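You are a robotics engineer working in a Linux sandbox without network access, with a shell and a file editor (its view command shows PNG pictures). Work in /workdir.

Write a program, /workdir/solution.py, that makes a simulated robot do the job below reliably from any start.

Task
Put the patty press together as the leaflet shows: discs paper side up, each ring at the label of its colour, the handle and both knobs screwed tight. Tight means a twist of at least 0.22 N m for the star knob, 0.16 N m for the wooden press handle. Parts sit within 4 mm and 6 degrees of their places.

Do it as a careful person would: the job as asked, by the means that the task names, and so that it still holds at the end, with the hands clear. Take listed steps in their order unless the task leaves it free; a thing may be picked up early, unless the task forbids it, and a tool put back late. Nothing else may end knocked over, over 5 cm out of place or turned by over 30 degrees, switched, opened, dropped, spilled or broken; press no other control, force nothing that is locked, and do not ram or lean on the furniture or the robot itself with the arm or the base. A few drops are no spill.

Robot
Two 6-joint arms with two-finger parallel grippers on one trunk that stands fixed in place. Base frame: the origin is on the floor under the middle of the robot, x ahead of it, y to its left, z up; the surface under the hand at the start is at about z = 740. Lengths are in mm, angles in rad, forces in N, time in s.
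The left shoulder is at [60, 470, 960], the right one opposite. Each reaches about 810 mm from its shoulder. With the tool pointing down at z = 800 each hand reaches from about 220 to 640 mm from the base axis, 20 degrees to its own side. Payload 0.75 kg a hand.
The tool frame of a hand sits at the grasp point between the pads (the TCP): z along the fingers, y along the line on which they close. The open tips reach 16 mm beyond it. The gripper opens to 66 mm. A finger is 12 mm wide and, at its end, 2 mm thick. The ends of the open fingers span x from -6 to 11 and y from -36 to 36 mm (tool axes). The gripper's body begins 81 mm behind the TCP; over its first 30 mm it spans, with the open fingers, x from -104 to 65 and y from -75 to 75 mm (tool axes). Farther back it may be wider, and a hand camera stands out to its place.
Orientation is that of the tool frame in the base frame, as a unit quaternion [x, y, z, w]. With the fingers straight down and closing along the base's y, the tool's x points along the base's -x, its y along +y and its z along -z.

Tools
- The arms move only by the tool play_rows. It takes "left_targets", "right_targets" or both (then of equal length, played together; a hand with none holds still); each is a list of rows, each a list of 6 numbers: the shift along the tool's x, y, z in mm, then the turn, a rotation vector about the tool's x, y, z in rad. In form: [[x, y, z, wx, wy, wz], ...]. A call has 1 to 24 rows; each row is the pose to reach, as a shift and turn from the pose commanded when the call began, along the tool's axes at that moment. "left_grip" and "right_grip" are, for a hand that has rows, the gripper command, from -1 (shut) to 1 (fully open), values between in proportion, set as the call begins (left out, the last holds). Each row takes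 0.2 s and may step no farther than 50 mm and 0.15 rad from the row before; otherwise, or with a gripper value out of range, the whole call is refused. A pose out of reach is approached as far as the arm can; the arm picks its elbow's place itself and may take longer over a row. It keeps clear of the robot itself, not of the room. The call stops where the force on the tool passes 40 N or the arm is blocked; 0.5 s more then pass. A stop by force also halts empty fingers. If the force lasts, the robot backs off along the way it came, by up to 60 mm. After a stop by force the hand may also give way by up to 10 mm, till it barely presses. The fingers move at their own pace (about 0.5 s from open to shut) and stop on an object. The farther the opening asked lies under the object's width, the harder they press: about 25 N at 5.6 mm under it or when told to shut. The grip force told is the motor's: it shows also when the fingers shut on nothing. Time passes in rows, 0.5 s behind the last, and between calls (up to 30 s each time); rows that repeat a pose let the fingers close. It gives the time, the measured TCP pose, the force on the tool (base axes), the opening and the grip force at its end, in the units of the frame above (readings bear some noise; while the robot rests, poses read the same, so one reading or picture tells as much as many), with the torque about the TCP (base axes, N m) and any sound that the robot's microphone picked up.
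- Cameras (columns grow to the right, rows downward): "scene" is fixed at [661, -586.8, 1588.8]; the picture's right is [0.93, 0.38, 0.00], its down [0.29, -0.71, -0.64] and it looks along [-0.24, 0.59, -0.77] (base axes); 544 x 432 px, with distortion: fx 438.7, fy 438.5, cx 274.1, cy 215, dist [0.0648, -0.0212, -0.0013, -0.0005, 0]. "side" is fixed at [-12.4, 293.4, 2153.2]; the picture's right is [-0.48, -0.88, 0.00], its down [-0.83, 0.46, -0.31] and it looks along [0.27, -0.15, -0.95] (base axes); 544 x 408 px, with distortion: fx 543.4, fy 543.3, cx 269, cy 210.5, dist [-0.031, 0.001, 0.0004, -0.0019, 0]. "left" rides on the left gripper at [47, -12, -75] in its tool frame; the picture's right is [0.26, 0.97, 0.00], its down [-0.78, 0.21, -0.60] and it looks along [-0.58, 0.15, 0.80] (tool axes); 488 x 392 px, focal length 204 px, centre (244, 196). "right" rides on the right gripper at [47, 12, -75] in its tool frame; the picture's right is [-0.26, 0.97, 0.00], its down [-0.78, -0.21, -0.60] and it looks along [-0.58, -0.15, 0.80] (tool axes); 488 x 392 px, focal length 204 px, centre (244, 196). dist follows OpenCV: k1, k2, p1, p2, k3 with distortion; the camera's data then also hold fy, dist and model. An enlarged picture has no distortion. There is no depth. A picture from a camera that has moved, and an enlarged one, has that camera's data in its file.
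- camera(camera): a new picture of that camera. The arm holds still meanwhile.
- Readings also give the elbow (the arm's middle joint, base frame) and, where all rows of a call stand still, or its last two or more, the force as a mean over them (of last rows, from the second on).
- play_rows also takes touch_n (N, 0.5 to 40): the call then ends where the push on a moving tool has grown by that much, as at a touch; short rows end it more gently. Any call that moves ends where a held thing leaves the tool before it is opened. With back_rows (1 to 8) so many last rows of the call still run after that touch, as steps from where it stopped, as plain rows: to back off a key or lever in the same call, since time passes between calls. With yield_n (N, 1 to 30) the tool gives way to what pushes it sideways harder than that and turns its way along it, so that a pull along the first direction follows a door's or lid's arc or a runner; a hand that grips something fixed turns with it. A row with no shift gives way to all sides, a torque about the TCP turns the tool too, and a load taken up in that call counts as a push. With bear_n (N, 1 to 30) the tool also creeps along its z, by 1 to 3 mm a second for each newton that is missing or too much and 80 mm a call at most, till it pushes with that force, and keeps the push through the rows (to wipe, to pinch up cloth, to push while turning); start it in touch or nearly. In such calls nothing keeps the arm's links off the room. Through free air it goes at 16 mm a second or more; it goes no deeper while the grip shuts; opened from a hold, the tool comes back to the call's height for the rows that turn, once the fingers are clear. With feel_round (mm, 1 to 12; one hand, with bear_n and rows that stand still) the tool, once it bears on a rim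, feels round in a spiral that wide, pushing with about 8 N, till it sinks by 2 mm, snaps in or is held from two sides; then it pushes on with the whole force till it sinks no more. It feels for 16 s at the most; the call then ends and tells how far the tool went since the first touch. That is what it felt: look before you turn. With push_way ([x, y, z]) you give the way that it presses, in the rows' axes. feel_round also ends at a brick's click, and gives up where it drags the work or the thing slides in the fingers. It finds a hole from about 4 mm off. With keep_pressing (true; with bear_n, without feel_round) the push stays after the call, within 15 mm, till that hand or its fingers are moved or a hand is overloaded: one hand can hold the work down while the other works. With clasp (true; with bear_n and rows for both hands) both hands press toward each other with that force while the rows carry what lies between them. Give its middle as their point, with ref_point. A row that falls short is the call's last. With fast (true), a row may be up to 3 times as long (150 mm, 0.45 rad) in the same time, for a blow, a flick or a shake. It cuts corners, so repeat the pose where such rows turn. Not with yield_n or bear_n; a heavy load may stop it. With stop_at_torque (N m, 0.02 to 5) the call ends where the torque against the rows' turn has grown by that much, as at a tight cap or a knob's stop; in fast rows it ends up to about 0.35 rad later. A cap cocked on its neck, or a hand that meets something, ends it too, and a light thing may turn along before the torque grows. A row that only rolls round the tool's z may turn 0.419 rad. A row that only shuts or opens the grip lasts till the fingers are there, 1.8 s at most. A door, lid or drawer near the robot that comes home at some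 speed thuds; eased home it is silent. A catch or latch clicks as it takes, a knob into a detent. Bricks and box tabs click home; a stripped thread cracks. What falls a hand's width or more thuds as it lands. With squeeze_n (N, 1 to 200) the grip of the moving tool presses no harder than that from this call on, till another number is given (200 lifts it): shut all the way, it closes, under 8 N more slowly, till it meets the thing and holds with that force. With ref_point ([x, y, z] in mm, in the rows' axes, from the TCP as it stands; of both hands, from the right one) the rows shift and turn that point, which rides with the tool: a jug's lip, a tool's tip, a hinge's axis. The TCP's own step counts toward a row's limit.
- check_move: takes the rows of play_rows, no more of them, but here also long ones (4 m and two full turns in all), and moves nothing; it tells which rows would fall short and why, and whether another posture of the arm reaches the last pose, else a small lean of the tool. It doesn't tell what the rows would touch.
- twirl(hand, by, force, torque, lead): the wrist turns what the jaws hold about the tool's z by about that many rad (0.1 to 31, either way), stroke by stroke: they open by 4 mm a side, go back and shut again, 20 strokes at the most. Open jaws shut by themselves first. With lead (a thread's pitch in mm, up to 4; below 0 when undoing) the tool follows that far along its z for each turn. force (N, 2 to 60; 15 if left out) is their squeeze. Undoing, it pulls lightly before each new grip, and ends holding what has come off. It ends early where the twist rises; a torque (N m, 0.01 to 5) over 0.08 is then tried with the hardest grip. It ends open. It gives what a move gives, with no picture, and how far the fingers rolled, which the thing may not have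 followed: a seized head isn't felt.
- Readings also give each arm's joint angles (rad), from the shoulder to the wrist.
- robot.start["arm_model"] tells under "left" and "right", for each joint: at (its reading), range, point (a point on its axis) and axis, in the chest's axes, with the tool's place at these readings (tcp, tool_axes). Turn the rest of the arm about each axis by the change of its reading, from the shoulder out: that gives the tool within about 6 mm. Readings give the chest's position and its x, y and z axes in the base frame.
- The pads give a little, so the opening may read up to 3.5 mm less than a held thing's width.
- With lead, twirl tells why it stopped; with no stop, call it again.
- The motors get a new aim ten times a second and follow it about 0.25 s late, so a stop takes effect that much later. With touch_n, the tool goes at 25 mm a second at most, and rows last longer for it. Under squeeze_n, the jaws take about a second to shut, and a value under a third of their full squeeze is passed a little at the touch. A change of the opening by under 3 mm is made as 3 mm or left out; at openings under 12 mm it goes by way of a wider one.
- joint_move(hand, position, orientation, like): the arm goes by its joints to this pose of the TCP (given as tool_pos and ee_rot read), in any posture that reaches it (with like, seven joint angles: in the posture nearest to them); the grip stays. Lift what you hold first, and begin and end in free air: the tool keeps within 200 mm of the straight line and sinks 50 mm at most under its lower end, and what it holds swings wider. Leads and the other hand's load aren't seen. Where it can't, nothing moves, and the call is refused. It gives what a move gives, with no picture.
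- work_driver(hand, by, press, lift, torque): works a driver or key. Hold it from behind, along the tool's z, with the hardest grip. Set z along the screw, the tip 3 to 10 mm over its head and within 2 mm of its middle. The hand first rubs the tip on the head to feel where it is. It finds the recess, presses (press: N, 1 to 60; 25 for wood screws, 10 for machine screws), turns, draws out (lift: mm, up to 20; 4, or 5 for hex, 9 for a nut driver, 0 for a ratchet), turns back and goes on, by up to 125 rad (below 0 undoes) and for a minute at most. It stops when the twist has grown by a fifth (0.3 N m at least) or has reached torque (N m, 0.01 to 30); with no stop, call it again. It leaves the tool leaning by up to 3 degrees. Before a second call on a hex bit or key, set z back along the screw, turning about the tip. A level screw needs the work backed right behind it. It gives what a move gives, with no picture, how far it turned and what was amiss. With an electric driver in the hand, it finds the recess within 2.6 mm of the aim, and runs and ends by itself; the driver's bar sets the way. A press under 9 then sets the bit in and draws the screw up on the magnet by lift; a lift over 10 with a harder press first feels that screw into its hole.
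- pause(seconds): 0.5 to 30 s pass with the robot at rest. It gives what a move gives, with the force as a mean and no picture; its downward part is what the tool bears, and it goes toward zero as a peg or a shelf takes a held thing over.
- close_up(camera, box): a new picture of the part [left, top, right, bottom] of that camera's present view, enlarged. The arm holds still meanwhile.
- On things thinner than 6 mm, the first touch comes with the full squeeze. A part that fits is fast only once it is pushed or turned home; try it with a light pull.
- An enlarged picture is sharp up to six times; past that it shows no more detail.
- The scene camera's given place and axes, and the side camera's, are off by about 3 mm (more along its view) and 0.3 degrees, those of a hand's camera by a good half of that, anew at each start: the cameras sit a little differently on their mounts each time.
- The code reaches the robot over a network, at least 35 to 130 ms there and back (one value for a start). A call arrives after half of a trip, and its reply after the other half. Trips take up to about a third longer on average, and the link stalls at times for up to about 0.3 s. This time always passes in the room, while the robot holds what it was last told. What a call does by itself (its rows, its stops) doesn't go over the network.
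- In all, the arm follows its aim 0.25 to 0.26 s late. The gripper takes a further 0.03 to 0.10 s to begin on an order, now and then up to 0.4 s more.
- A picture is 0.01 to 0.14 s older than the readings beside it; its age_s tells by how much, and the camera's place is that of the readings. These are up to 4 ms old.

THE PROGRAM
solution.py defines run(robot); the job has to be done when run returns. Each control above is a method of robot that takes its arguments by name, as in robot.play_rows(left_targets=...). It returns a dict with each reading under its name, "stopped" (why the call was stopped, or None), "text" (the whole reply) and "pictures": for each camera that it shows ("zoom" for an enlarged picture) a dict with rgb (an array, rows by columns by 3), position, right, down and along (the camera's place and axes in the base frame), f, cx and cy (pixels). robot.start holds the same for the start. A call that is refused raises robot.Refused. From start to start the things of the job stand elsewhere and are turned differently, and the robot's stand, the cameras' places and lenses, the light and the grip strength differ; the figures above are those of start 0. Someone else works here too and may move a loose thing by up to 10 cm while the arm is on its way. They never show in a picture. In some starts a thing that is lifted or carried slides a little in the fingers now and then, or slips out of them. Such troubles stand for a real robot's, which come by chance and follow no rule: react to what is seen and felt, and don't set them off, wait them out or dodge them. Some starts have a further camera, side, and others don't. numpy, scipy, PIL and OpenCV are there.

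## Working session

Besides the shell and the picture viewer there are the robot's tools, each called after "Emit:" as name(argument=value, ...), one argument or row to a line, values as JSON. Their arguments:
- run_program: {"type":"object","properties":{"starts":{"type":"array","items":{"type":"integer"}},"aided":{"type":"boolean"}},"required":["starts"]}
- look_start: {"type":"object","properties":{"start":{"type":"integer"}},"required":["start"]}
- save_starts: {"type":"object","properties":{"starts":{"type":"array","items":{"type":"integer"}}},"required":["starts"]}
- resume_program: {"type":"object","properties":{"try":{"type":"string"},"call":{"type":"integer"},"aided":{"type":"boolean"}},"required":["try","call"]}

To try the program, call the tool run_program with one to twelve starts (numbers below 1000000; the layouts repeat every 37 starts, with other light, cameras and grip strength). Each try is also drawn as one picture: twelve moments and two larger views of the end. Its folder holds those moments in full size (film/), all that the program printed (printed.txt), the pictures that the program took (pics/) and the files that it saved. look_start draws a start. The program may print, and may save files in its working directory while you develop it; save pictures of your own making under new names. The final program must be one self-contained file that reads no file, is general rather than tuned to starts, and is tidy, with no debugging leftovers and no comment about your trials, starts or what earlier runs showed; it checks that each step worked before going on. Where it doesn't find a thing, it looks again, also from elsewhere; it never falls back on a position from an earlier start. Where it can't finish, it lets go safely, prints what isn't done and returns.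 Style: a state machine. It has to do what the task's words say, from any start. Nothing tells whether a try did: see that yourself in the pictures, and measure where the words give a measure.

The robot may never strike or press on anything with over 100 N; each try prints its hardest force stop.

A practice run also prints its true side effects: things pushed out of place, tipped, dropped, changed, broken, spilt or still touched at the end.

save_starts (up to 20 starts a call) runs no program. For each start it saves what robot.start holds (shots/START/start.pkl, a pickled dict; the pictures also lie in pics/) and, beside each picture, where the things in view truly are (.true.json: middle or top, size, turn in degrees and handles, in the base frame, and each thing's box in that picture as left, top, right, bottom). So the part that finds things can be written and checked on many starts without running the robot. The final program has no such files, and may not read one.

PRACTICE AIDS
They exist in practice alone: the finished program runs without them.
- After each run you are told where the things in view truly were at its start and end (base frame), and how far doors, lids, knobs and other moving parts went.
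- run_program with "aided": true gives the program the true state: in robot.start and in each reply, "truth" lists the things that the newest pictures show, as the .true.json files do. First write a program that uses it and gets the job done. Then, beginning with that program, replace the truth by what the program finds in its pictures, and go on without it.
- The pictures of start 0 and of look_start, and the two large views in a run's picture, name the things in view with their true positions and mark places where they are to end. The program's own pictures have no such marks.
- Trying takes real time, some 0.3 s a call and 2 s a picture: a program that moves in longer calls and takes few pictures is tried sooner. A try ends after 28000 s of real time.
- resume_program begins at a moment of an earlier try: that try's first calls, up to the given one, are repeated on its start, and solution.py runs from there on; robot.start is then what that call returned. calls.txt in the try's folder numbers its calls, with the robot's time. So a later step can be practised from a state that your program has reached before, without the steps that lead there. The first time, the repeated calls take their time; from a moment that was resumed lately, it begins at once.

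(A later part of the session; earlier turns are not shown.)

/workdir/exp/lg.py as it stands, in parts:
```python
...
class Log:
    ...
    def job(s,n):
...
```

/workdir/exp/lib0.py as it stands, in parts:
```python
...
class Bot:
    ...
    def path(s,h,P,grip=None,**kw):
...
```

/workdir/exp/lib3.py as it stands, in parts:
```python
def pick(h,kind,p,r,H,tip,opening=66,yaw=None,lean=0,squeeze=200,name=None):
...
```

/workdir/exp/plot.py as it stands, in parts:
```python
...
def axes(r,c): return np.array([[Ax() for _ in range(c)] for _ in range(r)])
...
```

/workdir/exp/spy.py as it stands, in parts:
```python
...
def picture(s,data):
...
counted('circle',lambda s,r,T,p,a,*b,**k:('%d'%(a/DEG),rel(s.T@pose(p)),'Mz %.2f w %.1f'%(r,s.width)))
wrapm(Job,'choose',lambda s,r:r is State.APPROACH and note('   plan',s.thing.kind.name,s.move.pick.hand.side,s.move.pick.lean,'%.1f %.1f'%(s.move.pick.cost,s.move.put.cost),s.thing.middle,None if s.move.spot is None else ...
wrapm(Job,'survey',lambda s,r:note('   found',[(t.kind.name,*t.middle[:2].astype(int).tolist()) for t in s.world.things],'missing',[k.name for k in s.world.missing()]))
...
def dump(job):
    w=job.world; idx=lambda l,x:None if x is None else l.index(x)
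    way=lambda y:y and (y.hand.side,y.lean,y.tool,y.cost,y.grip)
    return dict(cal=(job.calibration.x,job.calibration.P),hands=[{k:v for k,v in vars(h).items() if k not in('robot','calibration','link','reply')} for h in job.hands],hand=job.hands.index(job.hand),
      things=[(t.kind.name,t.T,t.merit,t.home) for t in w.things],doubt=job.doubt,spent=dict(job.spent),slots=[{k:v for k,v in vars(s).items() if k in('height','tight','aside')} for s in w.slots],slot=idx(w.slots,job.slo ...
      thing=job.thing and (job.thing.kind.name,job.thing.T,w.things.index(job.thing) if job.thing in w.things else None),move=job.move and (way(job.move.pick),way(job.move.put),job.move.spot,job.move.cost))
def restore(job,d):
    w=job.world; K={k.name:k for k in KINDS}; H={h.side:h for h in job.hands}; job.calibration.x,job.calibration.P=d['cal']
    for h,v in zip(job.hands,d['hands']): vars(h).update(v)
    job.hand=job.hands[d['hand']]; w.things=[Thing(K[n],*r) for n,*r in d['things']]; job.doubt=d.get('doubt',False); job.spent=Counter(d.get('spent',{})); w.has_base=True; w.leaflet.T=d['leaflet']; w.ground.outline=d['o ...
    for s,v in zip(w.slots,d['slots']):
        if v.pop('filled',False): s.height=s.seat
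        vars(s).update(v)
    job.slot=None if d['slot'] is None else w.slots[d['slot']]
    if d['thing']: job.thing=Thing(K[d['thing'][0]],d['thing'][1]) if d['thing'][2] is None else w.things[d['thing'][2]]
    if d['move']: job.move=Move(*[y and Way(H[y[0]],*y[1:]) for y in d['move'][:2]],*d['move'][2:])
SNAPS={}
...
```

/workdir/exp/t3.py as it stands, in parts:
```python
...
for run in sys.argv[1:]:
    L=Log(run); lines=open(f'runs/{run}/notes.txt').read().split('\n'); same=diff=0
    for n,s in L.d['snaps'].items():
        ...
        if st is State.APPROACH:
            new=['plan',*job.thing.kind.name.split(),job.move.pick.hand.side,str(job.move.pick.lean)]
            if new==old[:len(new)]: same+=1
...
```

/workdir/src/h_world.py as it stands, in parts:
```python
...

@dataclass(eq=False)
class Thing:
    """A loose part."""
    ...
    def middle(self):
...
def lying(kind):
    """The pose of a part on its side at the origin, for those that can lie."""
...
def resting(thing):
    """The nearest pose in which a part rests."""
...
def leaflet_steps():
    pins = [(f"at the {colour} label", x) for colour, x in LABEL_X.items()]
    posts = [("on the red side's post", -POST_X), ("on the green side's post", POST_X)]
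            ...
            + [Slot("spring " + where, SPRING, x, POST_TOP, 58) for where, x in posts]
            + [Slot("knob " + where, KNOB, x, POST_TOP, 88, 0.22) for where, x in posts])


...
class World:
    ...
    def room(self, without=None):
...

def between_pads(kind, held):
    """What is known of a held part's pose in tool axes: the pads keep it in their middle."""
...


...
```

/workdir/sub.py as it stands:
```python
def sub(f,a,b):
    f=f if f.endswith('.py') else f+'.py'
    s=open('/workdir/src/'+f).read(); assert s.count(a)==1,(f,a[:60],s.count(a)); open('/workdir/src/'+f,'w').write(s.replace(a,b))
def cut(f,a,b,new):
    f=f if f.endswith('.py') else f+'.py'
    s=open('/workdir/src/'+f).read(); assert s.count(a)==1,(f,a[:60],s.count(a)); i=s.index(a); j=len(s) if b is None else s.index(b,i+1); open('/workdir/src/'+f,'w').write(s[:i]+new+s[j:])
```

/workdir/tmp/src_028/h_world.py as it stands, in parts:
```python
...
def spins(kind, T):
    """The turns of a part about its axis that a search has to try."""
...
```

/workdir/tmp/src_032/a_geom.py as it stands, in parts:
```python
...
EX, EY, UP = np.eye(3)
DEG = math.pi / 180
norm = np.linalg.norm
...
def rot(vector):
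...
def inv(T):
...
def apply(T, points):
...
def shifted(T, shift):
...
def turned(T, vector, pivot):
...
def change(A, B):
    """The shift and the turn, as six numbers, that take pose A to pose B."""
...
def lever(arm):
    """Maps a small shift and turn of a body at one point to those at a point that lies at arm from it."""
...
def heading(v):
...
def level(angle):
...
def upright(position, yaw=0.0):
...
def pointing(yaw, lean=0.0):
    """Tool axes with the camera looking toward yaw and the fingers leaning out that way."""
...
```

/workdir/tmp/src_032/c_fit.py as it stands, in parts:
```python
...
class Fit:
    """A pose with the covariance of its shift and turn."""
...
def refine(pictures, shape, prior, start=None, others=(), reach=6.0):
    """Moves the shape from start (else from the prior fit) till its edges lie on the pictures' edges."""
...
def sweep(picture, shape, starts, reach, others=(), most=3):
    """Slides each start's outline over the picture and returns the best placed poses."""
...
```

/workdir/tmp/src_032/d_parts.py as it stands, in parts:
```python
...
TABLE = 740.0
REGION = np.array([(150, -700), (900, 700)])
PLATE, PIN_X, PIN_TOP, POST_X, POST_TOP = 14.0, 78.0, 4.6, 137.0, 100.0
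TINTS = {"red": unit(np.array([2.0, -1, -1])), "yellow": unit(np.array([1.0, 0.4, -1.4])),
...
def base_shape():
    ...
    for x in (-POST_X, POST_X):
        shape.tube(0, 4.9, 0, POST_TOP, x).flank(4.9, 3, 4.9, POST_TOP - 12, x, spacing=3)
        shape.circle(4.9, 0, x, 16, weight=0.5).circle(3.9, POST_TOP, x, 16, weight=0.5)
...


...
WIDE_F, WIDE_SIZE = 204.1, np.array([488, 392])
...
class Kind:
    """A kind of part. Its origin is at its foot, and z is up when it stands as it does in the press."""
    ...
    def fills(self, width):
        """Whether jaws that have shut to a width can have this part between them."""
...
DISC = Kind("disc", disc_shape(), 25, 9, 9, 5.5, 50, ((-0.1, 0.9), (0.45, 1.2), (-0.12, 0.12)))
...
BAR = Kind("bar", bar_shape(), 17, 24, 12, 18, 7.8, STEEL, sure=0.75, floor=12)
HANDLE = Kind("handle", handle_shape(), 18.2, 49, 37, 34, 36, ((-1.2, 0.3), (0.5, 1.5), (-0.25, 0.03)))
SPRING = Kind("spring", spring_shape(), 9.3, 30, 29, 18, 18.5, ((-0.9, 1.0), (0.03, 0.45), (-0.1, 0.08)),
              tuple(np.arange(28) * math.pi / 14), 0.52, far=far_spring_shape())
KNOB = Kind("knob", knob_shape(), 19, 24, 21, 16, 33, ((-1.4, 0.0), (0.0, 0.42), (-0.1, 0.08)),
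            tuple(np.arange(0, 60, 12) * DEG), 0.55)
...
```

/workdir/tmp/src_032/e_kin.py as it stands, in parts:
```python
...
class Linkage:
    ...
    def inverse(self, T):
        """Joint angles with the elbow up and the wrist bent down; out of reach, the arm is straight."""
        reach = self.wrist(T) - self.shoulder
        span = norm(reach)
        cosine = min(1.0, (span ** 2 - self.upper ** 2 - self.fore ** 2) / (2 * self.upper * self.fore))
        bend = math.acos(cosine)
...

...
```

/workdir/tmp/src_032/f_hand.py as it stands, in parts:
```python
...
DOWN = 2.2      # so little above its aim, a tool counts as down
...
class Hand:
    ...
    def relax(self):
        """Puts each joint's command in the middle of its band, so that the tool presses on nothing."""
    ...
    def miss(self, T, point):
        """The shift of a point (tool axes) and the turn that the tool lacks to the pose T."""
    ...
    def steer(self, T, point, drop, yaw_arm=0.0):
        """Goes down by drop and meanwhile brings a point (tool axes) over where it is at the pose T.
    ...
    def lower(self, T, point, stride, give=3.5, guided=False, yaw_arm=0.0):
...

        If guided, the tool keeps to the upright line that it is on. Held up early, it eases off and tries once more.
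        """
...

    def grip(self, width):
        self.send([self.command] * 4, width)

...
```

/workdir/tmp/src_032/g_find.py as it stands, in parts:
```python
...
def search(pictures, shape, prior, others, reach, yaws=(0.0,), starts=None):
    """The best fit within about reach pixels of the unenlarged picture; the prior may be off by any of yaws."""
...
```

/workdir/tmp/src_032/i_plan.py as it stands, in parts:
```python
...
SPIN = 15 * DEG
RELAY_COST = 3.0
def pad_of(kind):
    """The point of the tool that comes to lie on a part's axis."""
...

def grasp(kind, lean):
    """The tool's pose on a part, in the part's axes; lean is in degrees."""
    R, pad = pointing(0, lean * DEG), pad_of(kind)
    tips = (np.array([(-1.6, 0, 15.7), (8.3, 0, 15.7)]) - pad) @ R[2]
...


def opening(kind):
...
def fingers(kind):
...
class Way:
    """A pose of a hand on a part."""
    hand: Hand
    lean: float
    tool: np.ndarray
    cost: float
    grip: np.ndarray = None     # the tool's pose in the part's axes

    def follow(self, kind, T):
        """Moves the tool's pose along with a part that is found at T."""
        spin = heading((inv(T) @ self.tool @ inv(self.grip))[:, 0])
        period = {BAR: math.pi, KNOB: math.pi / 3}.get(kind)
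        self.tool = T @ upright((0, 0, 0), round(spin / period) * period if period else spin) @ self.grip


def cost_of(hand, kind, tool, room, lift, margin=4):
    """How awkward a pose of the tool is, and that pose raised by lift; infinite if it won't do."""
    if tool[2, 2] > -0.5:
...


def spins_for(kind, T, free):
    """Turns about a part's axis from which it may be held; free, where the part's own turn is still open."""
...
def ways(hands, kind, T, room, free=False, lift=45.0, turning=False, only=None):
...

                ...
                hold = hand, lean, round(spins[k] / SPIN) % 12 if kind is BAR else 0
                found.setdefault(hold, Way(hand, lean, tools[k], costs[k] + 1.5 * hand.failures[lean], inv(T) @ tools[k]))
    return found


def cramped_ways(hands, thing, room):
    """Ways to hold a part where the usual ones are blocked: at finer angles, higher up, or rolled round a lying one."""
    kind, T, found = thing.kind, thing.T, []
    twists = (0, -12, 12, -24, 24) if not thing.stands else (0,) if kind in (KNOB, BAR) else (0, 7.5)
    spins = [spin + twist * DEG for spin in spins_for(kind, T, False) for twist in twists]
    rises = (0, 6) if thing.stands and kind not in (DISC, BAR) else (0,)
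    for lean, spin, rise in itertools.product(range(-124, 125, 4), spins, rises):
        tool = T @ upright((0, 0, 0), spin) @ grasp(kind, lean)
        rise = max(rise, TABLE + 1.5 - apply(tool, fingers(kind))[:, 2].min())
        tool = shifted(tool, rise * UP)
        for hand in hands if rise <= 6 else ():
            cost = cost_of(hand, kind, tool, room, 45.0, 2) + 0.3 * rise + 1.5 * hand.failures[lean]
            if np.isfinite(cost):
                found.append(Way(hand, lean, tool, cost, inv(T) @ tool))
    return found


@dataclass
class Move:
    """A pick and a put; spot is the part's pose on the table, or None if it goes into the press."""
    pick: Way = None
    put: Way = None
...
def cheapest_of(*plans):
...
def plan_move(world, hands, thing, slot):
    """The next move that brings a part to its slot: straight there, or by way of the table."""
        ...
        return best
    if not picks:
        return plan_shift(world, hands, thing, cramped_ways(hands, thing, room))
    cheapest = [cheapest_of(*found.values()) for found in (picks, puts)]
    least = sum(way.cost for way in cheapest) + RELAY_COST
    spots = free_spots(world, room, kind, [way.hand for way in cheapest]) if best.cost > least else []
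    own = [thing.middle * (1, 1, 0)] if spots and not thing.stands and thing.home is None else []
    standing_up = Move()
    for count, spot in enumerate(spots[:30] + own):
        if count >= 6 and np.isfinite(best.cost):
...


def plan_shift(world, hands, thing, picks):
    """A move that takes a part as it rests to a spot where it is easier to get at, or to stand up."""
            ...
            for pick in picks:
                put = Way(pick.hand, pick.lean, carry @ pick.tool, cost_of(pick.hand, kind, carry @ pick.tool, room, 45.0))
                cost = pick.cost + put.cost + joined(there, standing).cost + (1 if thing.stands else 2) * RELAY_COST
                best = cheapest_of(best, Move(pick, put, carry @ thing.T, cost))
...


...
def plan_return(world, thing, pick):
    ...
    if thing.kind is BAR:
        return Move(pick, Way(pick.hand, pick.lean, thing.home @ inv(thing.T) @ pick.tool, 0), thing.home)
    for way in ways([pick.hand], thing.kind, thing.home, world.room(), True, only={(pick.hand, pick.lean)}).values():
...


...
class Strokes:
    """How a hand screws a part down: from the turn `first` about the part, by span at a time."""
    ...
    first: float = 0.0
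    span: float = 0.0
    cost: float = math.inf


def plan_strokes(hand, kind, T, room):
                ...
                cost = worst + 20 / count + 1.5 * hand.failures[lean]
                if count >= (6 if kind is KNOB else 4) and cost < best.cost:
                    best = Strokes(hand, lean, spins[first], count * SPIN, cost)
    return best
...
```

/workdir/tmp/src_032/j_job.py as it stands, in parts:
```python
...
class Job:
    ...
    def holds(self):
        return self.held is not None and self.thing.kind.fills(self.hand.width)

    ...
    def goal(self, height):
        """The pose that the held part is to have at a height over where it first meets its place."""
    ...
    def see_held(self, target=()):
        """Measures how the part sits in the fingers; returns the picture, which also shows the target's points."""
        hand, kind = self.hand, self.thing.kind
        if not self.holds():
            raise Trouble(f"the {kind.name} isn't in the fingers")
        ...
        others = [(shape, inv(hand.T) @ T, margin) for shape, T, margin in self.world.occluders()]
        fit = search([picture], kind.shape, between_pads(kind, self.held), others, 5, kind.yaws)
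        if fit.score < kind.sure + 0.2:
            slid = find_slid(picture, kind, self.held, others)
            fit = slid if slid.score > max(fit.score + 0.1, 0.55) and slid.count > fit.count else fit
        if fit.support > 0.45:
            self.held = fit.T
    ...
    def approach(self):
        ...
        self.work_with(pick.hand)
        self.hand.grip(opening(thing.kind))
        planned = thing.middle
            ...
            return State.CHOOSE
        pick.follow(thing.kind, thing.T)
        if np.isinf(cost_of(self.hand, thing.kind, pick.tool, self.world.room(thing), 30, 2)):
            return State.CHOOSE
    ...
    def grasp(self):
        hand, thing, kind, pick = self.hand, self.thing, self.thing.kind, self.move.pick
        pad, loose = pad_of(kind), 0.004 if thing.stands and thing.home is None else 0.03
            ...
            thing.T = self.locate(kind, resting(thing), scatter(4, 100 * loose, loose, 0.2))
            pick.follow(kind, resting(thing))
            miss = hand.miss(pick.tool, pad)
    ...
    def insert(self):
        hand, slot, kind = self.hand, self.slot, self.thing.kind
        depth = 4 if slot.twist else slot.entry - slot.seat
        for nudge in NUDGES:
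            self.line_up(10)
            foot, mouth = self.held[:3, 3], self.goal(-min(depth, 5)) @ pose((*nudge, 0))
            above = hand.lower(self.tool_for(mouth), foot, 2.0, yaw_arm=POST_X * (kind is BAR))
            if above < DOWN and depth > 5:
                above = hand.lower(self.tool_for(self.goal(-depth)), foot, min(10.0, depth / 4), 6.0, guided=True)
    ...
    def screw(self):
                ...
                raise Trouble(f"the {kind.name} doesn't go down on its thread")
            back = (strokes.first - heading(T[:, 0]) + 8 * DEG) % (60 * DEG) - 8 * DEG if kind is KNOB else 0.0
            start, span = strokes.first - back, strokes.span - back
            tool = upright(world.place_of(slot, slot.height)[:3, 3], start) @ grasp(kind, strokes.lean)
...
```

```bash
cd /workdir && cat > tmp/ed.py <<'E'
from sub import *
# --- end-to-end grip
sub('d_parts','''SPRING = Kind("spring"''','''HANDLE_ENDS = replace(HANDLE, grip=24.3, width=48.7)    # the handle as the jaws meet it from end to end
SPRING = Kind("spring"''')
sub('i_plan','''def grasp(kind, lean):
    """The tool's pose on a part, in the part's axes; lean is in degrees."""
    R, pad = pointing(0, lean * DEG), pad_of(kind)''','''def grasp(kind, lean, roll=0):
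    """The tool's pose on a part, in the part's axes; lean and roll are in degrees."""
    R, pad = pointing(0, lean * DEG) @ rot(roll * DEG * UP), pad_of(kind)''')
cut('i_plan','''    hand: Hand
    lean: float
    tool''','def cost_of','''    hand: Hand
    kind: Kind                  # the part as the jaws meet it
    lean: float
    tool: np.ndarray
    cost: float
    grip: np.ndarray            # the tool's pose in the part's axes

    def follow(self, T):
        """Moves the tool's pose along with a part that is found at T."""
        spin = heading((inv(T) @ self.tool @ inv(self.grip))[:, 0])
        period = {BAR: math.pi, KNOB: math.pi / 3}.get(self.kind)
        self.tool = T @ upright((0, 0, 0), round(spin / period) * period if period else spin) @ self.grip


''')
sub('i_plan','''                found.setdefault(hold, Way(hand, lean, tools[k], costs[k] + 1.5 * hand.failures[lean], inv(T) @ tools[k]))''',
'''                cost = costs[k] + 1.5 * hand.failures[lean]
                found.setdefault(hold, Way(hand, kind, lean, tools[k], cost, inv(T) @ tools[k]))''')
cut('i_plan','def cramped_ways','@dataclass\nclass Move','''def cramped_ways(hands, thing, room):
    """Ways to hold a part where the usual ones are blocked: at finer angles, higher up, rolled or by its ends."""
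    kind, T, found = thing.kind, thing.T, []
    twists = (0, -12, 12, -24, 24) if not thing.stands else (0,) if kind in (KNOB, BAR) else (0, 7.5)
    grips = [(kind, lean, upright((0, 0, 0), spin + twist * DEG) @ grasp(kind, lean))
             for lean in range(-124, 125, 4) for spin in spins_for(kind, T, False) for twist in twists]
    if kind is HANDLE and not thing.stands:
        grips += [(HANDLE_ENDS, spin, upright((0, 0, 0), spin * DEG) @ grasp(HANDLE_ENDS, 90, roll))
                  for spin in range(0, 360, 4) for roll in (90, -90)]
    rises = (0, 6) if thing.stands and kind not in (DISC, BAR) else (0,)
    for (kind, lean, grip), rise in itertools.product(grips, rises):
        rise = max(rise, TABLE + 1.5 - apply(T @ grip, fingers(kind))[:, 2].min())
        tool = shifted(T @ grip, rise * UP)
        for hand in hands if rise <= 6 else ():
            cost = cost_of(hand, kind, tool, room, 45.0, 2) + 0.3 * rise + 1.5 * hand.failures[lean]
            if np.isfinite(cost):
                found.append(Way(hand, kind, lean, tool, cost, inv(T) @ tool))
    return found


''')
sub('i_plan','''                put = Way(pick.hand, pick.lean, carry @ pick.tool, cost_of(pick.hand, kind, carry @ pick.tool, room, 45.0))
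''','''                put = replace(pick, tool=carry @ pick.tool, cost=cost_of(pick.hand, pick.kind, carry @ pick.tool, room, 45.0))
''')
sub('i_plan','''Move(pick, Way(pick.hand, pick.lean, thing.home @ inv(thing.T) @ pick.tool, 0), thing.home)''','''Move(pick, replace(pick, tool=thing.home @ inv(thing.T) @ pick.tool), thing.home)''')
sub('j_job','self.held is not None and self.thing.kind.fills(','self.held is not None and self.move.pick.kind.fills(')
sub('j_job','''        fit = search([picture], kind.shape, between_pads(kind, self.held), others, 5, kind.yaws)
        if fit.score < kind.sure + 0.2:
            slid = find_slid(picture, kind, self.held, others)
            fit = slid if slid.score > max(fit.score + 0.1, 0.55) and slid.count > fit.count else fit''',
'''        fit = search([picture], kind.shape, between_pads(kind, self.held), others, 5, kind.yaws)
        if fit.score < kind.sure + 0.2:
            slid = find_slid(picture, kind, self.held, others)
            if slid.score > max(fit.score + 0.1, 0.55) and slid.count > 1.06 * fit.count and slid.support > fit.support:
                fit = slid''')
sub('j_job','''        hand, kind = self.hand, self.thing.kind
        if not self.holds():''','''        hand, kind = self.hand, self.move.pick.kind
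        if not self.holds():''')
sub('j_job','self.hand.grip(opening(thing.kind))','self.hand.grip(opening(pick.kind))')
sub('j_job','''        pick.follow(thing.kind, thing.T)
        if np.isinf(cost_of(self.hand, thing.kind, pick.tool''','''        pick.follow(thing.T)
        if np.isinf(cost_of(self.hand, pick.kind, pick.tool''')
sub('j_job','self.hand, self.thing, self.thing.kind, self.move.pick','self.hand, self.thing, self.move.pick.kind, self.move.pick')
sub('j_job','pick.follow(kind, resting(thing))','pick.follow(resting(thing))')
# --- slid fits
cut('h_world','def between_pads',None,'''def between_pads(kind, held, slide=1.2, swing=0.03):
    """What is known of a held part's pose in tool axes: the pads keep it in their middle."""
    M, spread = lever(-kind.grip * held[:3, 2]), [slide, 0.15 if kind is BAR else 0.6, slide, 0.03, swing, 0.03]
    return Fit(shifted(held, -apply(held, kind.grip * UP)[1] * EY), M @ np.diag(np.square(spread)) @ M.T)


def find_slid(picture, kind, held, others):
    """The best fit of a part that may have slid and swung between the pads; all in tool axes."""
    swung = [turned(held, angle * DEG * EY, np.array([2.0, 0, 9])) for angle in range(-40, 41, 8)]
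    starts = [shifted(T, depth * UP) for T in swung for depth in (-5, 0, 6)]
    fits = [refine([picture], kind.shape, between_pads(kind, T, 4, 0.12), T, others, 10)
            for T in sweep(picture, kind.shape, starts, 18 * picture.f / WIDE_F, others, 6)]
    return max(fits, key=lambda fit: fit.count, default=between_pads(kind, held))
''')
# --- lowering
cut('f_hand','''        If guided, the tool keeps''','    def grip','''        If guided, the tool keeps to the upright line that it is on. Held up early, it eases off and tries again,
        as long as that gets it farther.
        """
        reached = math.inf
        while True:
            above, behind = -self.miss(T, point)[2], 0.0
            while above > 0.6 and behind < give:
                drop = min(stride, max(above, 1.5))
                self.steer(self.T if guided else T, point, drop, yaw_arm)
                before, above = above, -self.miss(T, point)[2]
                short = drop - (before - above)
                behind = behind + short if short > 0.4 * drop else 0.0
            if not DOWN <= above < reached - 2:
                return above
            reached = above
            self.relax()

''')
sub('j_job','''        depth = 4 if slot.twist else slot.entry - slot.seat
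''','''        depth = 4 if slot.twist else slot.entry - slot.seat
        steered = min(depth, POST_TOP - SHOULDER + 4 if kind is BAR else 5)
''')
sub('j_job','self.goal(-min(depth, 5))','self.goal(-steered)')
sub('j_job','if above < DOWN and depth > 5:','if above < DOWN and depth > steered:')
sub('d_parts','PLATE, PIN_X, PIN_TOP, POST_X, POST_TOP = 14.0, 78.0, 4.6, 137.0, 100.0','PLATE, PIN_X, PIN_TOP = 14.0, 78.0, 4.6\nPOST_X, SHOULDER, POST_TOP = 137.0, 88.0, 100.0     # a post is wider below its shoulder than on its thread')
sub('d_parts','4.9, POST_TOP - 12, x','4.9, SHOULDER, x')
sub('h_world','KNOB, x, POST_TOP, 88, 0.22','KNOB, x, POST_TOP, SHOULDER, 0.22')
# --- strokes
sub('i_plan','''    span: float = 0.0
    cost: float = math.inf
''','''    span: float = 0.0
    spare: float = 0.0      # so much earlier a stroke may begin, to meet a knob between its lobes
    cost: float = math.inf
''')
sub('i_plan','''                if count >= (6 if kind is KNOB else 4) and cost < best.cost:
                    best = Strokes(hand, lean, spins[first], count * SPIN, cost)''','''                if count >= (5 if kind is KNOB else 4) and cost < best.cost:
                    spare = 8 * DEG * np.isfinite(costs[(first + 1) % len(spins)])
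                    best = Strokes(hand, lean, spins[first], count * SPIN, spare, cost)''')
sub('j_job','''            back = (strokes.first - heading(T[:, 0]) + 8 * DEG) % (60 * DEG) - 8 * DEG if kind is KNOB else 0.0
''','''            back = (strokes.first + strokes.spare - heading(T[:, 0])) % (60 * DEG) - strokes.spare if kind is KNOB else 0.0
''')
sub('e_kin','out of reach, the arm is straight.','out of reach, the arm is nearly straight.')
sub('e_kin','cosine = min(1.0, (span','cosine = min(math.cos(0.22), (span')
E
./py tmp/ed.py && python3 - <<'E'
s=open('/workdir/exp/spy.py').read()
s=s.replace("way=lambda y:y and (y.hand.side,y.lean,y.tool,y.cost,y.grip)","way=lambda y:y and (y.hand.side,y.lean,y.tool,y.cost,y.grip,y.kind is HANDLE_ENDS)")
s=s.replace("Way(H[y[0]],*y[1:])","Way(H[y[0]],HANDLE_ENDS if y[5:]==(True,) else job.thing.kind,*y[1:5])")
s=s.replace("s.move.pick.lean,'%.1f %.1f'","s.move.pick.lean,'ends'*(s.move.pick.kind is HANDLE_ENDS),'%.1f %.1f'")
open('/workdir/exp/spy.py','w').write(s)
E
./mk; cat py; cat dev.py | head -30; grep -n "def search" -A22 src/g_find.py | head -40
```

```text
#!/bin/bash
PYTHONPATH=/workdir:/workdir/exp:$PYTHONPATH exec python3 "$@"
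"""development helpers: loads the sources into one namespace"""
import glob, json, pickle, sys, os
for _f in sorted(glob.glob('/workdir/src/[a-y]_*.py')): exec(compile(open(_f).read(),_f,'exec'))
from tools_montage import montage
np.set_printoptions(precision=2, suppress=True, linewidth=200)
def loadpic(f):
    j=json.load(open(f.replace('.png','.json'))); j['rgb']=cv2.imread(f)[:,:,::-1].copy(); return j
def draw(p,items,scale=2,gamma=0.8,crop=None):
    im=(255*(p.rgb/255.)**gamma).astype(np.uint8)[:,:,::-1].copy()
    im=cv2.resize(im,None,fx=scale,fy=scale,interpolation=cv2.INTER_CUBIC)
    cs,_=cv2.findContours(p.covered,cv2.RETR_LIST,cv2.CHAIN_APPROX_SIMPLE)
    cv2.polylines(im,[((c+.5)*scale).astype(np.int32) for c in cs],True,(255,0,255),1)
    allp=[]
    for it in items:
        o=Outline(p,it[0],it[1],it[2] if len(it)>2 else ())
        if not len(o.local): continue
        off,w=o.candidates(2.0); ok=(w*np.exp(-.5*(off/.6)**2)).max(1)>0.08
        for u,g in zip(o.pixels,ok): cv2.circle(im,tuple(((u+.5)*scale*16-8).astype(int)),14,(0,255,0) if g else (0,0,255),-1,cv2.LINE_AA,4)
        allp.append(o.pixels)
    if crop and allp:
        c=(np.vstack(allp).mean(0)*scale).astype(int); c=np.clip(c,crop//2,np.array(im.shape[1::-1])-crop//2)
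        im=im[c[1]-crop//2:c[1]+crop//2,c[0]-crop//2:c[0]+crop//2].copy()
    return im
def tool_of(r,h): return pose(r[h+'_tool_pos'],Rotation.from_quat(r[h+'_ee_rot']).as_matrix())
53:def search(pictures, shape, prior, others, reach, yaws=(0.0,), starts=None):
54-    """The best fit within about reach pixels of the unenlarged picture; the prior may be off by any of yaws."""
55-    spun = [prior.T @ upright((0, 0, 0), yaw) for yaw in yaws]
56-    starts = [prior.T] + sweep(pictures[0], shape, starts or spun, reach * pictures[0].f / WIDE_F, others, 3 + len(yaws) // 2)
57-    return max((refine(pictures, shape, Fit(min(spun, key=lambda P: apart(P, T)[1]), prior.spread), T, others, 8.0)
58-                for T in starts), key=lambda fit: fit.count * fit.support)
59-
60-
61-def colours_in(picture, pixels):
62-    """Brightness, warmth and greenness against the table's, for an array of rows of pixels."""
63-    red, green, blue = np.log((picture.sample(pixels) + 4) / picture.table).transpose(2, 0, 1)
64-    return np.stack([(red + green + blue) / 3, red - blue, green - (red + blue) / 2], -1)
65-
66-
67-def colours_at(picture, points, shape, T, others=()):
68-    """The colours at a shape's points, as far as they are in view."""
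69-    points = apply(T, points)
70-    for solid, place, margin in [(shape, T, -0.3), *others]:
71-        points = points[~solid.hides(apply(inv(place), points), apply(inv(place), picture.place[:3, 3]), margin)]
72-    pixels = picture.project(points)
73-    pixels = pixels[picture.shows(pixels)]
74-    return colours_in(picture, pixels[None])[0] if len(pixels) else np.full((1, 3), np.nan)
75-
```

```bash
cd /workdir && cat > exp/t5.py <<'E'
from lg import *
import glob,os,re
def old_slid(picture, kind, held, others):
    pad, sliding = np.array([2.0, 0, 9]), np.diag(np.square([4, 0.5, 4, 0.02, 0.12, 0.02]))
    swung = [turned(held, angle * DEG * EY, pad) for angle in range(-40, 41, 8)]
    starts = [shifted(T, depth * UP) for T in swung for depth in (-5, 0, 6)]
    fits = [refine([picture], kind.shape, Fit(T, sliding), None, others, 10)
            for T in sweep(picture, kind.shape, starts, 18 * picture.f / WIDE_F, others, 6)]
    return max(fits, key=lambda fit: fit.count, default=Fit(held, sliding))
np.set_printoptions(precision=1)
MM=[1,1,1,57,57,57]
for run in [os.path.basename(r) for a in sys.argv[1:] for r in sorted(glob.glob('runs/'+a+'*'))]:
    L=Log(run); notes=open(f'runs/{run}/notes.txt').read()
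    for k in map(int,re.findall(r'fit(\d+) see_held[^\n]*\n   slid',notes)):
        ps,kind,prior,others,f=L.fit(k)
        if kind is SPRING: continue
        fit=search(ps,kind.shape,prior,others,5,kind.yaws)
        o=old_slid(ps[0],kind,prior.T,others); n=find_slid(ps[0],kind,prior.T,others)
        ao=o.score>max(fit.score+.1,.55) and o.count>fit.count
        an=n.score>max(fit.score+.1,.55) and n.count>1.06*fit.count and n.support>fit.support
        if ao or an:
            d=lambda x:'%.2f/%.2f/%d %s'%(x.score,x.support,x.count,change(prior.T,x.T)*MM)
            print(run[:3],run[9:],k,kind.name,'| fit',d(fit),'| old',int(ao),d(o),'| new',int(an),d(n),flush=True)
E
(./py exp/t5.py 032_start2[0-5] > tmp/a.txt & ./py exp/t5.py 032_start2[6-9] 032_start3 031 > tmp/b.txt; wait); cat tmp/a.txt tmp/b.txt
```

```text
032 20 178 bar | fit 0.66/0.96/99 [ 0.  -0.1  0.2  0.4  0.3  0.2] | old 1 0.82/0.94/101 [-0.5  0.6  0.3  0.3 -0.  -0. ] | new 0 0.80/0.96/101 [-0.1 -0.1  0.6  0.8  0.9  0.5]
032 21 143 green ring | fit 0.34/0.34/84 [ 1.4 -0.3 -0.9  0.6  5.1 -0.2] | old 1 0.82/0.82/196 [ 1.4 -0.4 -1.2  1.6  8.4  0.1] | new 1 0.82/0.82/195 [ 1.4 -0.4 -1.2  1.2  8.4 -0.6]
032 21 229 bar | fit 0.57/0.64/101 [ 0.6 -0.  -0.9  0.7  0.4 -1. ] | old 1 0.99/0.99/156 [ 1.1 -0.2  1.3  1.   5.4 -1.1] | new 1 1.00/1.00/157 [ 1.1 -0.2  1.3  1.1  5.3 -1. ]
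032 22 46 disc | fit 0.31/0.31/42 [ 1.7 -0.4  1.2  0.9  3.3 -0.5] | old 1 0.88/0.88/115 [ 1.2 -0.2  1.   1.7  7.3 -1.1] | new 1 0.89/0.89/116 [ 1.2 -0.2  1.   1.7  7.3 -1.1]
032 22 299 knob | fit 0.15/0.15/20 [-2.  -0.2 -1.5  0.6 -1.2 -1.1] | old 1 0.70/0.70/101 [ 0.5 -0.3  8.2  0.5 -0.2  0. ] | new 1 0.69/0.69/100 [ 0.5 -0.3  8.2  0.6 -0.3  0.1]
032 23 135 follower | fit 0.69/0.69/77 [-1.3 -0.2  1.8  0.3 -0.4  0.2] | old 1 0.98/0.98/100 [-2.1 -0.3  5.4  0.5  1.2  0.1] | new 1 0.98/0.98/100 [-2.1 -0.3  5.4  0.5  1.2  0.1]
032 24 163 bar | fit 0.48/0.93/99 [-0.6 -0.   0.4  0.  -0.7 -0.2] | old 1 0.75/0.95/104 [-1.8  0.8  1.3  0.5 -0.7 -0.2] | new 0 0.63/0.91/99 [-0.9 -0.2  1.4  0.8 -0.4 -0.1]
032 24 164 bar | fit 0.46/0.89/95 [-4.8  0.2 -0.9 -0.9 -0.5 -0.3] | old 1 0.85/0.92/105 [-0.2 -5.6  1.6  2.5  2.8  0.9] | new 0 0.57/0.89/95 [-5.2  0.2 -0.  -0.4 -0.2 -0.1]
032 24 166 bar | fit 0.56/0.93/98 [-4.7  0.4 -0.5 -1.5 -0.6 -0.3] | old 1 0.67/0.93/102 [-3.  -1.7  0.1 -0.8 -0.4 -0.2] | new 0 0.56/0.92/98 [-5.   0.3  0.4 -0.8 -0.2 -0.1]
032 24 168 bar | fit 0.56/0.93/98 [-3.3  0.2 -0.3 -0.6 -0.6  0. ] | old 1 0.76/0.94/101 [-0.2 -3.8  1.4  0.9  0.2  0.4] | new 0 0.56/0.93/98 [-3.4  0.2 -0.2 -0.6 -0.6  0. ]
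032 24 171 bar | fit 0.46/0.92/96 [-4.7  0.1 -0.1 -0.4 -0.4  0.1] | old 1 0.85/0.94/101 [-1.6 -4.   1.6  1.2  0.4  0.5] | new 0 0.52/0.92/98 [-5.   0.   0.7  0.1 -0.1  0.3]
032 24 172 bar | fit 0.52/0.92/98 [ 0.9 -0.1  0.1  0.5  0.3  0.2] | old 1 0.79/0.94/101 [0.3 0.2 0.7 0.7 0.4 0.2] | new 0 0.52/0.92/98 [ 0.8 -0.2  0.4  0.7  0.4  0.2]
032 26 171 bar | fit 0.81/0.91/113 [-0.   0.   0.1  0.  -0.1  0.1] | old 1 0.92/0.92/116 [-0.2 -0.   0.4 -0.1 -0.1  0.1] | new 0 0.82/0.92/115 [-0.   0.1 -0.   0.  -0.1  0.1]
032 27 60 disc | fit 0.71/0.71/108 [ 0.1 -0.6  4.   2.   0.8  0. ] | old 1 0.96/0.96/154 [-0.4  0.   5.7  0.2  0.1 -0. ] | new 1 0.97/0.97/156 [-0.4  0.1  5.7  0.2  0.1  0.2]
032 27 75 red ring | fit 0.49/0.49/123 [-0.6 -0.5  2.1  0.6  2.4  0.6] | old 1 0.99/0.99/253 [-2.3  0.1  3.9 -0.3  3.4  0.1] | new 1 0.99/0.99/253 [-2.3  0.1  3.9 -0.3  3.4  0.1]
032 27 167 bar | fit 0.75/0.87/103 [ 1.1  0.2 -1.  -0.3  0.7  0.5] | old 1 0.87/0.90/111 [-0.5  0.9  1.   1.3 -1.1 -0.2] | new 0 0.90/0.90/105 [ 1.3  0.3 -1.7 -0.9  0.3  0.3]
032 28 108 follower | fit 0.47/0.47/57 [-2.5 -0.6  0.9  0.8 -0.7  0.7] | old 1 0.93/0.93/111 [-3.9 -0.3  5.1  0.4  0.6  0.6] | new 1 0.92/0.92/110 [-3.9 -0.3  5.1  0.4  0.6  0.6]
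032 29 203 bar | fit 0.57/0.93/111 [ 0.3 -0.1 -0.6  0.2 -0.  -0.2] | old 1 0.83/0.92/112 [-0.1  2.1 -3.2 -1.4 -1.3 -0.8] | new 0 0.74/0.95/110 [ 0.8  0.3 -2.8 -1.2 -0.8 -0.7]
032 29 204 bar | fit 0.55/0.92/104 [ 0.8 -0.   0.3  0.2  0.2  0.1] | old 1 0.83/0.96/115 [-0.   1.2  1.   0.3  0.3  0.1] | new 0 0.58/0.94/110 [ 0.6 -0.4  2.2  1.6  1.5  0.6]
032 29 206 bar | fit 0.55/0.92/98 [-0.3  0.   0.7  0.3 -4.   1.7] | old 1 0.82/0.85/116 [ -6.3  -1.2  -4.3   1.1 -34.4  -1.2] | new 0 0.44/0.83/109 [ -7.   -0.7  -3.2   2.3 -33.7  -1.1]
032 31 162 bar | fit 0.68/0.96/154 [-0.2  0.1  0.3 -0.1 -0.6 -0.1] | old 1 0.92/0.98/156 [-0.2  0.2  0.2 -0.1 -0.5 -0. ] | new 0 0.91/0.97/156 [-0.4  0.1  0.7 -0.1 -0.9 -0.2]
031 16 151 bar | fit 0.39/0.93/91 [ 0.  -0.   0.6  0.1 -0.9 -0.1] | old 1 0.96/0.98/100 [-1.1  0.8  1.7  0.6 -0.7 -0. ] | new 0 0.56/0.94/92 [ 0.2  0.2 -0.4 -0.7 -1.6 -0.4]
031 19 173 bar | fit 0.58/0.90/95 [ 0.   0.   0.   0.1 -0.3 -0.1] | old 1 0.73/0.94/103 [-1.1  1.   0.4  0.2 -0.5 -0.2] | new 0 0.60/0.91/97 [ 0.1  0.1 -0.2 -0.1 -0.4 -0.2]
031 19 175 bar | fit 0.49/0.89/96 [ 1.1  0.1 -0.2 -0.1  0.5  0.1] | old 1 0.75/0.94/102 [0.2 0.8 0.2 0.1 0.4 0.1] | new 0 0.58/0.93/98 [ 1.2  0.2 -0.5 -0.4  0.4  0. ]
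```

```bash
cd /workdir && grep -A16 "^\[871\]" runs/032_start22/notes.txt | cut -c1-150; cat > exp/t6.py <<'E'
from lg import *
import time
L=Log('032_start31'); job=L.job(max(L.d['snaps'])); w=job.world
th=[t for t in w.things if t.kind is HANDLE][0]; room=w.room(th)
t=time.time(); c=cramped_ways(job.hands,th,room); print(len(c),time.time()-t)
for y in sorted(c,key=lambda y:y.cost)[:6]: print(y.kind is HANDLE_ENDS,y.lean,'%.1f'%y.cost,y.tool[:3,3],y.tool[:3,2],y.tool[:3,0])
t=time.time(); m=plan_move(w,job.hands,th,job.slot); print(m.cost,m.spot[:3,3],heading(m.spot[:,2])/DEG,m.pick.lean,time.time()-t)
E
./py exp/t6.py
```

```text
[871] carry sleeve on th t=944 cpu=99 real=958
   fit154 see_held sleeve sup 0.57 n 78 [-0.   0.1  0.2  0.   0.1 -0. ]
   slid? sup 0.72 n 76 [ 19.4  -0.6 -15.3   1.   42.4  -0.6]
      held [ 6.6  0.2 40. ] w 20.5 
   fit155 track_base base sup 1.00 n 287 [ 0.8 -0.2  0.1 -0.  -0.1 -0.2]
      base  | held 
[875] insert sleeve on th t=950 cpu=100 real=965
      come_down_to 3 calls [-0.8 -0.3 -1.3  0.1 -0.1 -0.2]
   fit156 see_held sleeve sup 0.70 n 96 [-0.   0.2 -0.1 -0.1 -0.1  0. ]
   slid? sup 0.70 n 96 [-0.   0.  -0.1 -0.1 -0.1  0. ]
      held [ 6.6  0.3 39.9] w 20.5 
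   fit157 track_base base sup 1.00 n 302 [ 0.2  0.2  0.4 -0.1  0.1  0. ]
      base  | held 
      lower 7 calls [ 0.5  0.1 -0.5 -0.2  0.1  0. ] [-137.    -0.5   95.5] 0.2 0.4 0.6 0.6 0.4 0.8 0.5 
      lower 10 calls [-0.1  0.4 -0.  -0.2  0.4  0.4] [-136.6    0.     0. ]  
[905] verify sleeve on th t=975 cpu=101 real=997
   fit158 track_base base sup 0.97 n 192 [ 0.4 -0.5 -0.5 -0.  -0.1 -0.1]
8 0.09900546073913574
True 44 2.1 [ 749.54 -319.31  763.5 ] [ 0.64  0.28 -0.71] [-0.55 -0.47 -0.69]
True 40 2.6 [ 749.93 -319.02  763.8 ] [ 0.6   0.25 -0.76] [-0.6  -0.49 -0.64]
True 40 3.1 [ 747.78 -320.78  760.96] [ 0.6   0.25 -0.76] [0.6  0.49 0.64]
True 48 3.1 [ 749.17 -319.6   763.12] [ 0.68  0.31 -0.66] [-0.51 -0.45 -0.73]
True 44 4.0 [ 747.55 -321.01  760.51] [ 0.64  0.28 -0.71] [0.55 0.47 0.69]
True 52 4.3 [ 748.82 -319.87  762.66] [ 0.71  0.34 -0.61] [-0.46 -0.43 -0.78]
12.943588871602936 [401.04 -45.79 752.68] -87.72074313925387 40 1.1380350589752197
```

```bash
cd /workdir && cat > exp/t7.py <<'E'
from lg import *
import glob,os,time
runs=[os.path.basename(r) for a in sys.argv[1:] for r in sorted(glob.glob('runs/'+a+'*'))]
for run in runs:
    L=Log(run); ns=[n for n,s in L.d['snaps'].items() if pickle.loads(s)[0]=='choose']
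    job=L.job(ns[0]); w=job.world
    th=[t for t in w.things if t.kind is HANDLE]
    if not th: continue
    th=th[0]; p=th.middle.copy()
    for s in w.slots:
        if s.kind is HANDLE: slot=s; break
        s.height=s.seat; w.things=[t for t in w.things if t.kind is not s.kind]
    out=[]
    for push in (0,30):
      sh=min((h.link.shoulder for h in job.hands),key=lambda s:norm(s-p))
      for yaw in range(0,360,30):
        th.T=upright((*(p+push*level(heading(p-sh)))[:2],0),yaw*DEG+heading(p-sh))@lying(HANDLE)
        m=plan_move(w,job.hands,th,slot)
        out.append('  -- ' if np.isinf(m.cost) else '%4.0f%s'%(m.cost,'e' if m.pick.kind is HANDLE_ENDS else ' '))
      out.append('|')
    print(run[4:],p[:2].astype(int),int(norm(p-sh)),''.join(out),flush=True)
E
(timeout 550 ./py exp/t7.py 032_start2[0-5] 028_start1[0-5] > tmp/a.txt & timeout 550 ./py exp/t7.py 032_start2[6-9] 032_start3 031 > tmp/b.txt; wait); cat tmp/a.txt tmp/b.txt
```

```text
start20 [ 541 -416] 525    8    5    4    4    3    4   10    4    3    3    3    4 |   9    9    5    3    3    4    6    4    3    3    4    9 |
start22 [ 434 -288] 463    4    5    5    3    3    5    9    5    4    4    3    3 |   9    9    9    6    3    5    9    5    5    3    3    4 |
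start23 [ 550 -352] 540    9   11    9    4    3    4   12    4    3    3    5   10 |   9    9   14    5    7    5   10    4    3    3   10    9 |
start24 [ 478 -388] 472    3    3    3    3    3    4    9    4    3    3    2    2 |   3    3    3    3    3    4   12    4    3    2    2    3 |
start25 [ 503 -425] 490    3    4    4    4    3    5    9    5    3    3    3    3 |   5    4    3    4    4    5   12    5    3    3    3    4 |
start11 [ 493 -407] 482    3    4    3    4    4    5    9    5    4    4    3    3 |   4    4    4    4    4    4   12    4    4    4    3    4 |
start12 [ 645 -338] 633   10   10   11    9e   5    3    4    3    3    9   11   10 |  10   11   14   10e  10    3    4    3    4   10e  19   11 |
start13 [ 460 -354] 463    2    3    3    3    3    4    9    4    3    2    2    3 |   3    9    4    3    3    4   13    4    3    3    5    3 |
start14 [ 553 -369] 542    9    9    7    5    3    8   12    4    7    8    7    9 |   9    9   10    5    3    8    9    4    7    8    9    9 |
start15 [ 621 -369] 606   10e  11   10   11   12e  11e  10   11    3    5   11   11e|  13e  16   11   11   13e  13e  13    6    3   11   12   11e|
start26 [ 506 -355] 504    5    4    3    5    9    5   12    5    5    4    3    4 |   9    6    4    4    4    4    8    4    3    4    4    6 |
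start27 [ 542 -379] 531    6    6    4    4    4    5    9    5    3    3    4    5 |   9    9    6    4    4    4    6    4    3    3    5    9 |
start28 [ 725 -353] 705   12   12   11e  11e  12    3    6    3   12   11e  11e  12 |  14   13   13e  12e  --    6    5    6   --   12e  13e  13 |
start29 [ 466 -350] 470    3    4    4    3    3    5    9    5    3    3    3    3 |   4    4    9    4    3    5    9    5    3    3    3    3 |
start30 [ 640 -363] 624    9    9   10   13    3    4   10    4    3   13   10    9 |  10   10   11    9e   6    4   10    3    4    9e  12   10 |
start31 [ 753 -318] 738   20   14   --   13e  --   13    8   10   --   14e  15e  14 |  --   --   --   --   --   --   12   23   --   --   --   -- |
start11 [ 494 -413] 483    3    4    3    3    4    5    9    5    4    4    3    3 |   4    4    4    4    4    4   12    4    4    4    3    4 |
start12 [ 645 -337] 634   10   10   11    9e   5    3    4    3    3    9   11   10 |  10   11   14   10e  10    3    4    3    4   11e  19   11 |
start13 [ 462 -360] 463    3    3    3    3    3    4    9    4    3    2    3    3 |   3   10    4    3    3    4   13    4    3    4    5    3 |
start16 [ 639 -463] 614   13   13   13    7    3    3    5    3    4    8   13   13 |  14   14   18   13    3    3    4    3    5   14e  18   14 |
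start19 [ 525 -299] 535   10    9    5    9    9    9    6    4    3    4    5    7 |  10e   9e  12    6   10    6    6    5   12e   7   10   10 |
start37 [ 433 -264] 472    9    6    5    3    4    5    9    5    3    3    3    5 |   9    9   14   12    4    5    9    5    3    5   13    6 |
start38 [ 454 -369] 455   11   10    9    3    3    4   10    4    3    3    3    9 |  11e  10   10   12    4    5   10    4    3    3    3   11 |
start39 [ 514 -384] 505    5   12    5    5    3    6   21    5    3    3    3    5 |   9   13   12    5    4    4   17    5    3    3    4    8 |
start4 [ 422 -361] 429    4    3    3    5    5    6    9    6    5    5    3    3 |   4    5    5    5    3    6    9    6    5    5    3    3 |
start5 [ 515 -378] 507    8    8    3    8    4    5    9    4    9    9    3    8 |  11    9    5    8    5    4    9    4    8    8    4    9 |
start6 [ 508 -445] 492    3    3    3    3    3    5    9    5    4    4    4    3 |   6    4    3    3    3    4   12    4    4    4    4    5 |
start9 [ 552 -493] 533    6    5    4    3    3    4    9    4    4    4    4    5 |   9    9    6    4    3    4    6    4    4    4    5    9 |
```

```bash
cd /workdir && cat > tmp/ed.py <<'E'
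from sub import *
sub('i_plan','''    if not picks:
        return plan_shift(world, hands, thing, cramped_ways(hands, thing, room))
    cheapest = [cheapest_of(*found.values()) for found in (picks, puts)]
''','''    cheapest = [cheapest_of(*found.values()) for found in (picks, puts)]
    if cheapest[0].cost > 2 * RELAY_COST:
        best = cheapest_of(best, plan_shift(world, hands, thing, cramped_ways(hands, thing, room)))
    if not picks:
        return best
''')
E
./py tmp/ed.py; sed -i '/# scan/,$d' exp/t3.py; sed -i "s/str(job.move.pick.lean)\]/str(job.move.pick.lean)]/" exp/t3.py; (timeout 560 ./py exp/t3.py 032_start20 032_start21 032_start23 032_start28 > tmp/a.txt 2>&1 & timeout 560 ./py exp/t3.py 032_start30 032_start31 032_start25 031_start16 > tmp/b.txt 2>&1; wait); cat tmp/a.txt tmp/b.txt; grep -n "^\[" runs/032_start31/notes.txt | tail -12;  grep -n "^\[.*bar" runs/032_start29/notes.txt | head -5; grep -n "^\[.*knob" runs/032_start30/notes.txt | head -14
```

```text
032_start20 494 ['plan', 'yellow', 'ring', 'left', '16'] ['plan', 'yellow', 'ring', 'left', '8', '0.2', '0.2', '[447.9']
032_start20 608 ['plan', 'green', 'ring', 'left', '23'] ['plan', 'green', 'ring', 'left', '8', '0.0', '0.2', '[444.6']
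032_start20 781 ['plan', 'follower', 'left', '16'] ['plan', 'follower', 'left', '-40', '1.1', '3.0', '[579.8', '414.7']
032_start20 845 ['plan', 'follower', 'left', '16'] ['plan', 'follower', 'left', '23', '0.3', '0.3', '[606.8', '319.4']
032_start20 19 4
032_start21 103 ['plan', 'disc', 'right', '36'] ['[103]', 'search', 'disc', 'at', 'the', 't=119', 'cpu=24', 'real=163']
032_start21 30 1
032_start23 685 ['plan', 'follower', 'left', '-40'] ['[685]', 'search', 'follower', 'at', 't=754', 'cpu=87', 'real=803']
032_start23 27 1
032_start28 24 0
032_start30 28 0
032_start31 1006 ['plan', 'handle', 'right', '40'] ['[1006]', 'search', 'handle', 't=1035', 'cpu=108', 'real=1118']
032_start31 1060 ['plan', 'handle', 'right', '40'] ['[1060]', 'search', 'handle', 't=1137', 'cpu=142', 'real=1222']
032_start31 1117 ['plan', 'handle', 'right', '40'] ['[1117]', 'finish', 'handle', 't=1249', 'cpu=173', 'real=1326']
032_start31 16 3
032_start25 27 0
031_start16 1301 ['plan', 'spring', 'right', '-82'] ['plan', 'spring', 'right', '95', '0.8', '0.8', '[', '517.2']
031_start16 1419 ['plan', 'spring', 'right', '-82'] ['plan', 'spring', 'right', '95', '1.9', '0.8', '[', '516.2']
031_start16 1538 ['plan', 'spring', 'right', '-82'] ['plan', 'spring', 'right', '95', '3.9', '1.8', '[', '516.9']
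031_start16 1655 ['plan', 'spring', 'right', '-82'] ['plan', 'spring', 'right', '95', '5.0', '0.8', '[', '516.4']
031_start16 18 4
428:[948] choose sleeve on th t=984 cpu=103 real=1056
430:[948] approach bar t=984 cpu=103 real=1056
432:[953] grasp bar t=991 cpu=105 real=1065
440:[972] carry bar t=1008 cpu=106 real=1079
446:[977] insert bar t=1013 cpu=107 real=1086
455:[1004] verify bar t=1035 cpu=108 real=1117
460:[1006] choose bar t=1035 cpu=108 real=1118
461:[1006] search handle t=1035 cpu=108 real=1118
486:[1060] choose handle t=1137 cpu=141 real=1221
487:[1060] search handle t=1137 cpu=142 real=1222
504:[1117] choose handle t=1249 cpu=172 real=1325
505:[1117] finish handle t=1249 cpu=173 real=1326
498:[1109] approach bar t=1269 cpu=185 real=1371
500:[1113] grasp bar t=1276 cpu=187 real=1377
508:[1130] carry bar t=1291 cpu=187 real=1390
514:[1134] insert bar t=1295 cpu=188 real=1396
538:[1182] recover bar t=1332 cpu=191 real=1472
830:[1871] approach knob on the  t=2031 cpu=178 real=2446
832:[1875] grasp knob on the  t=2040 cpu=178 real=2450
839:[1892] carry knob on the  t=2054 cpu=179 real=2460
840:[1894] set_down knob on the  t=2059 cpu=179 real=2466
848:[1921] choose knob on the  t=2080 cpu=180 real=2485
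850:[1921] approach knob on the  t=2080 cpu=180 real=2486
852:[1929] grasp knob on the  t=2100 cpu=181 real=2497
860:[1951] carry knob on the  t=2118 cpu=182 real=2512
866:[1957] insert knob on the  t=2127 cpu=183 real=2522
875:[1985] screw knob on the  t=2151 cpu=184 real=2567
1136:[2527] recover knob on the  t=2762 cpu=199 real=3745
1138:[2540] choose knob on the  t=2773 cpu=199 real=3752
1139:[2540] inspect knob on the  t=2773 cpu=199 real=3752
1152:[2544] choose knob on the  t=2778 cpu=201 real=3757
```

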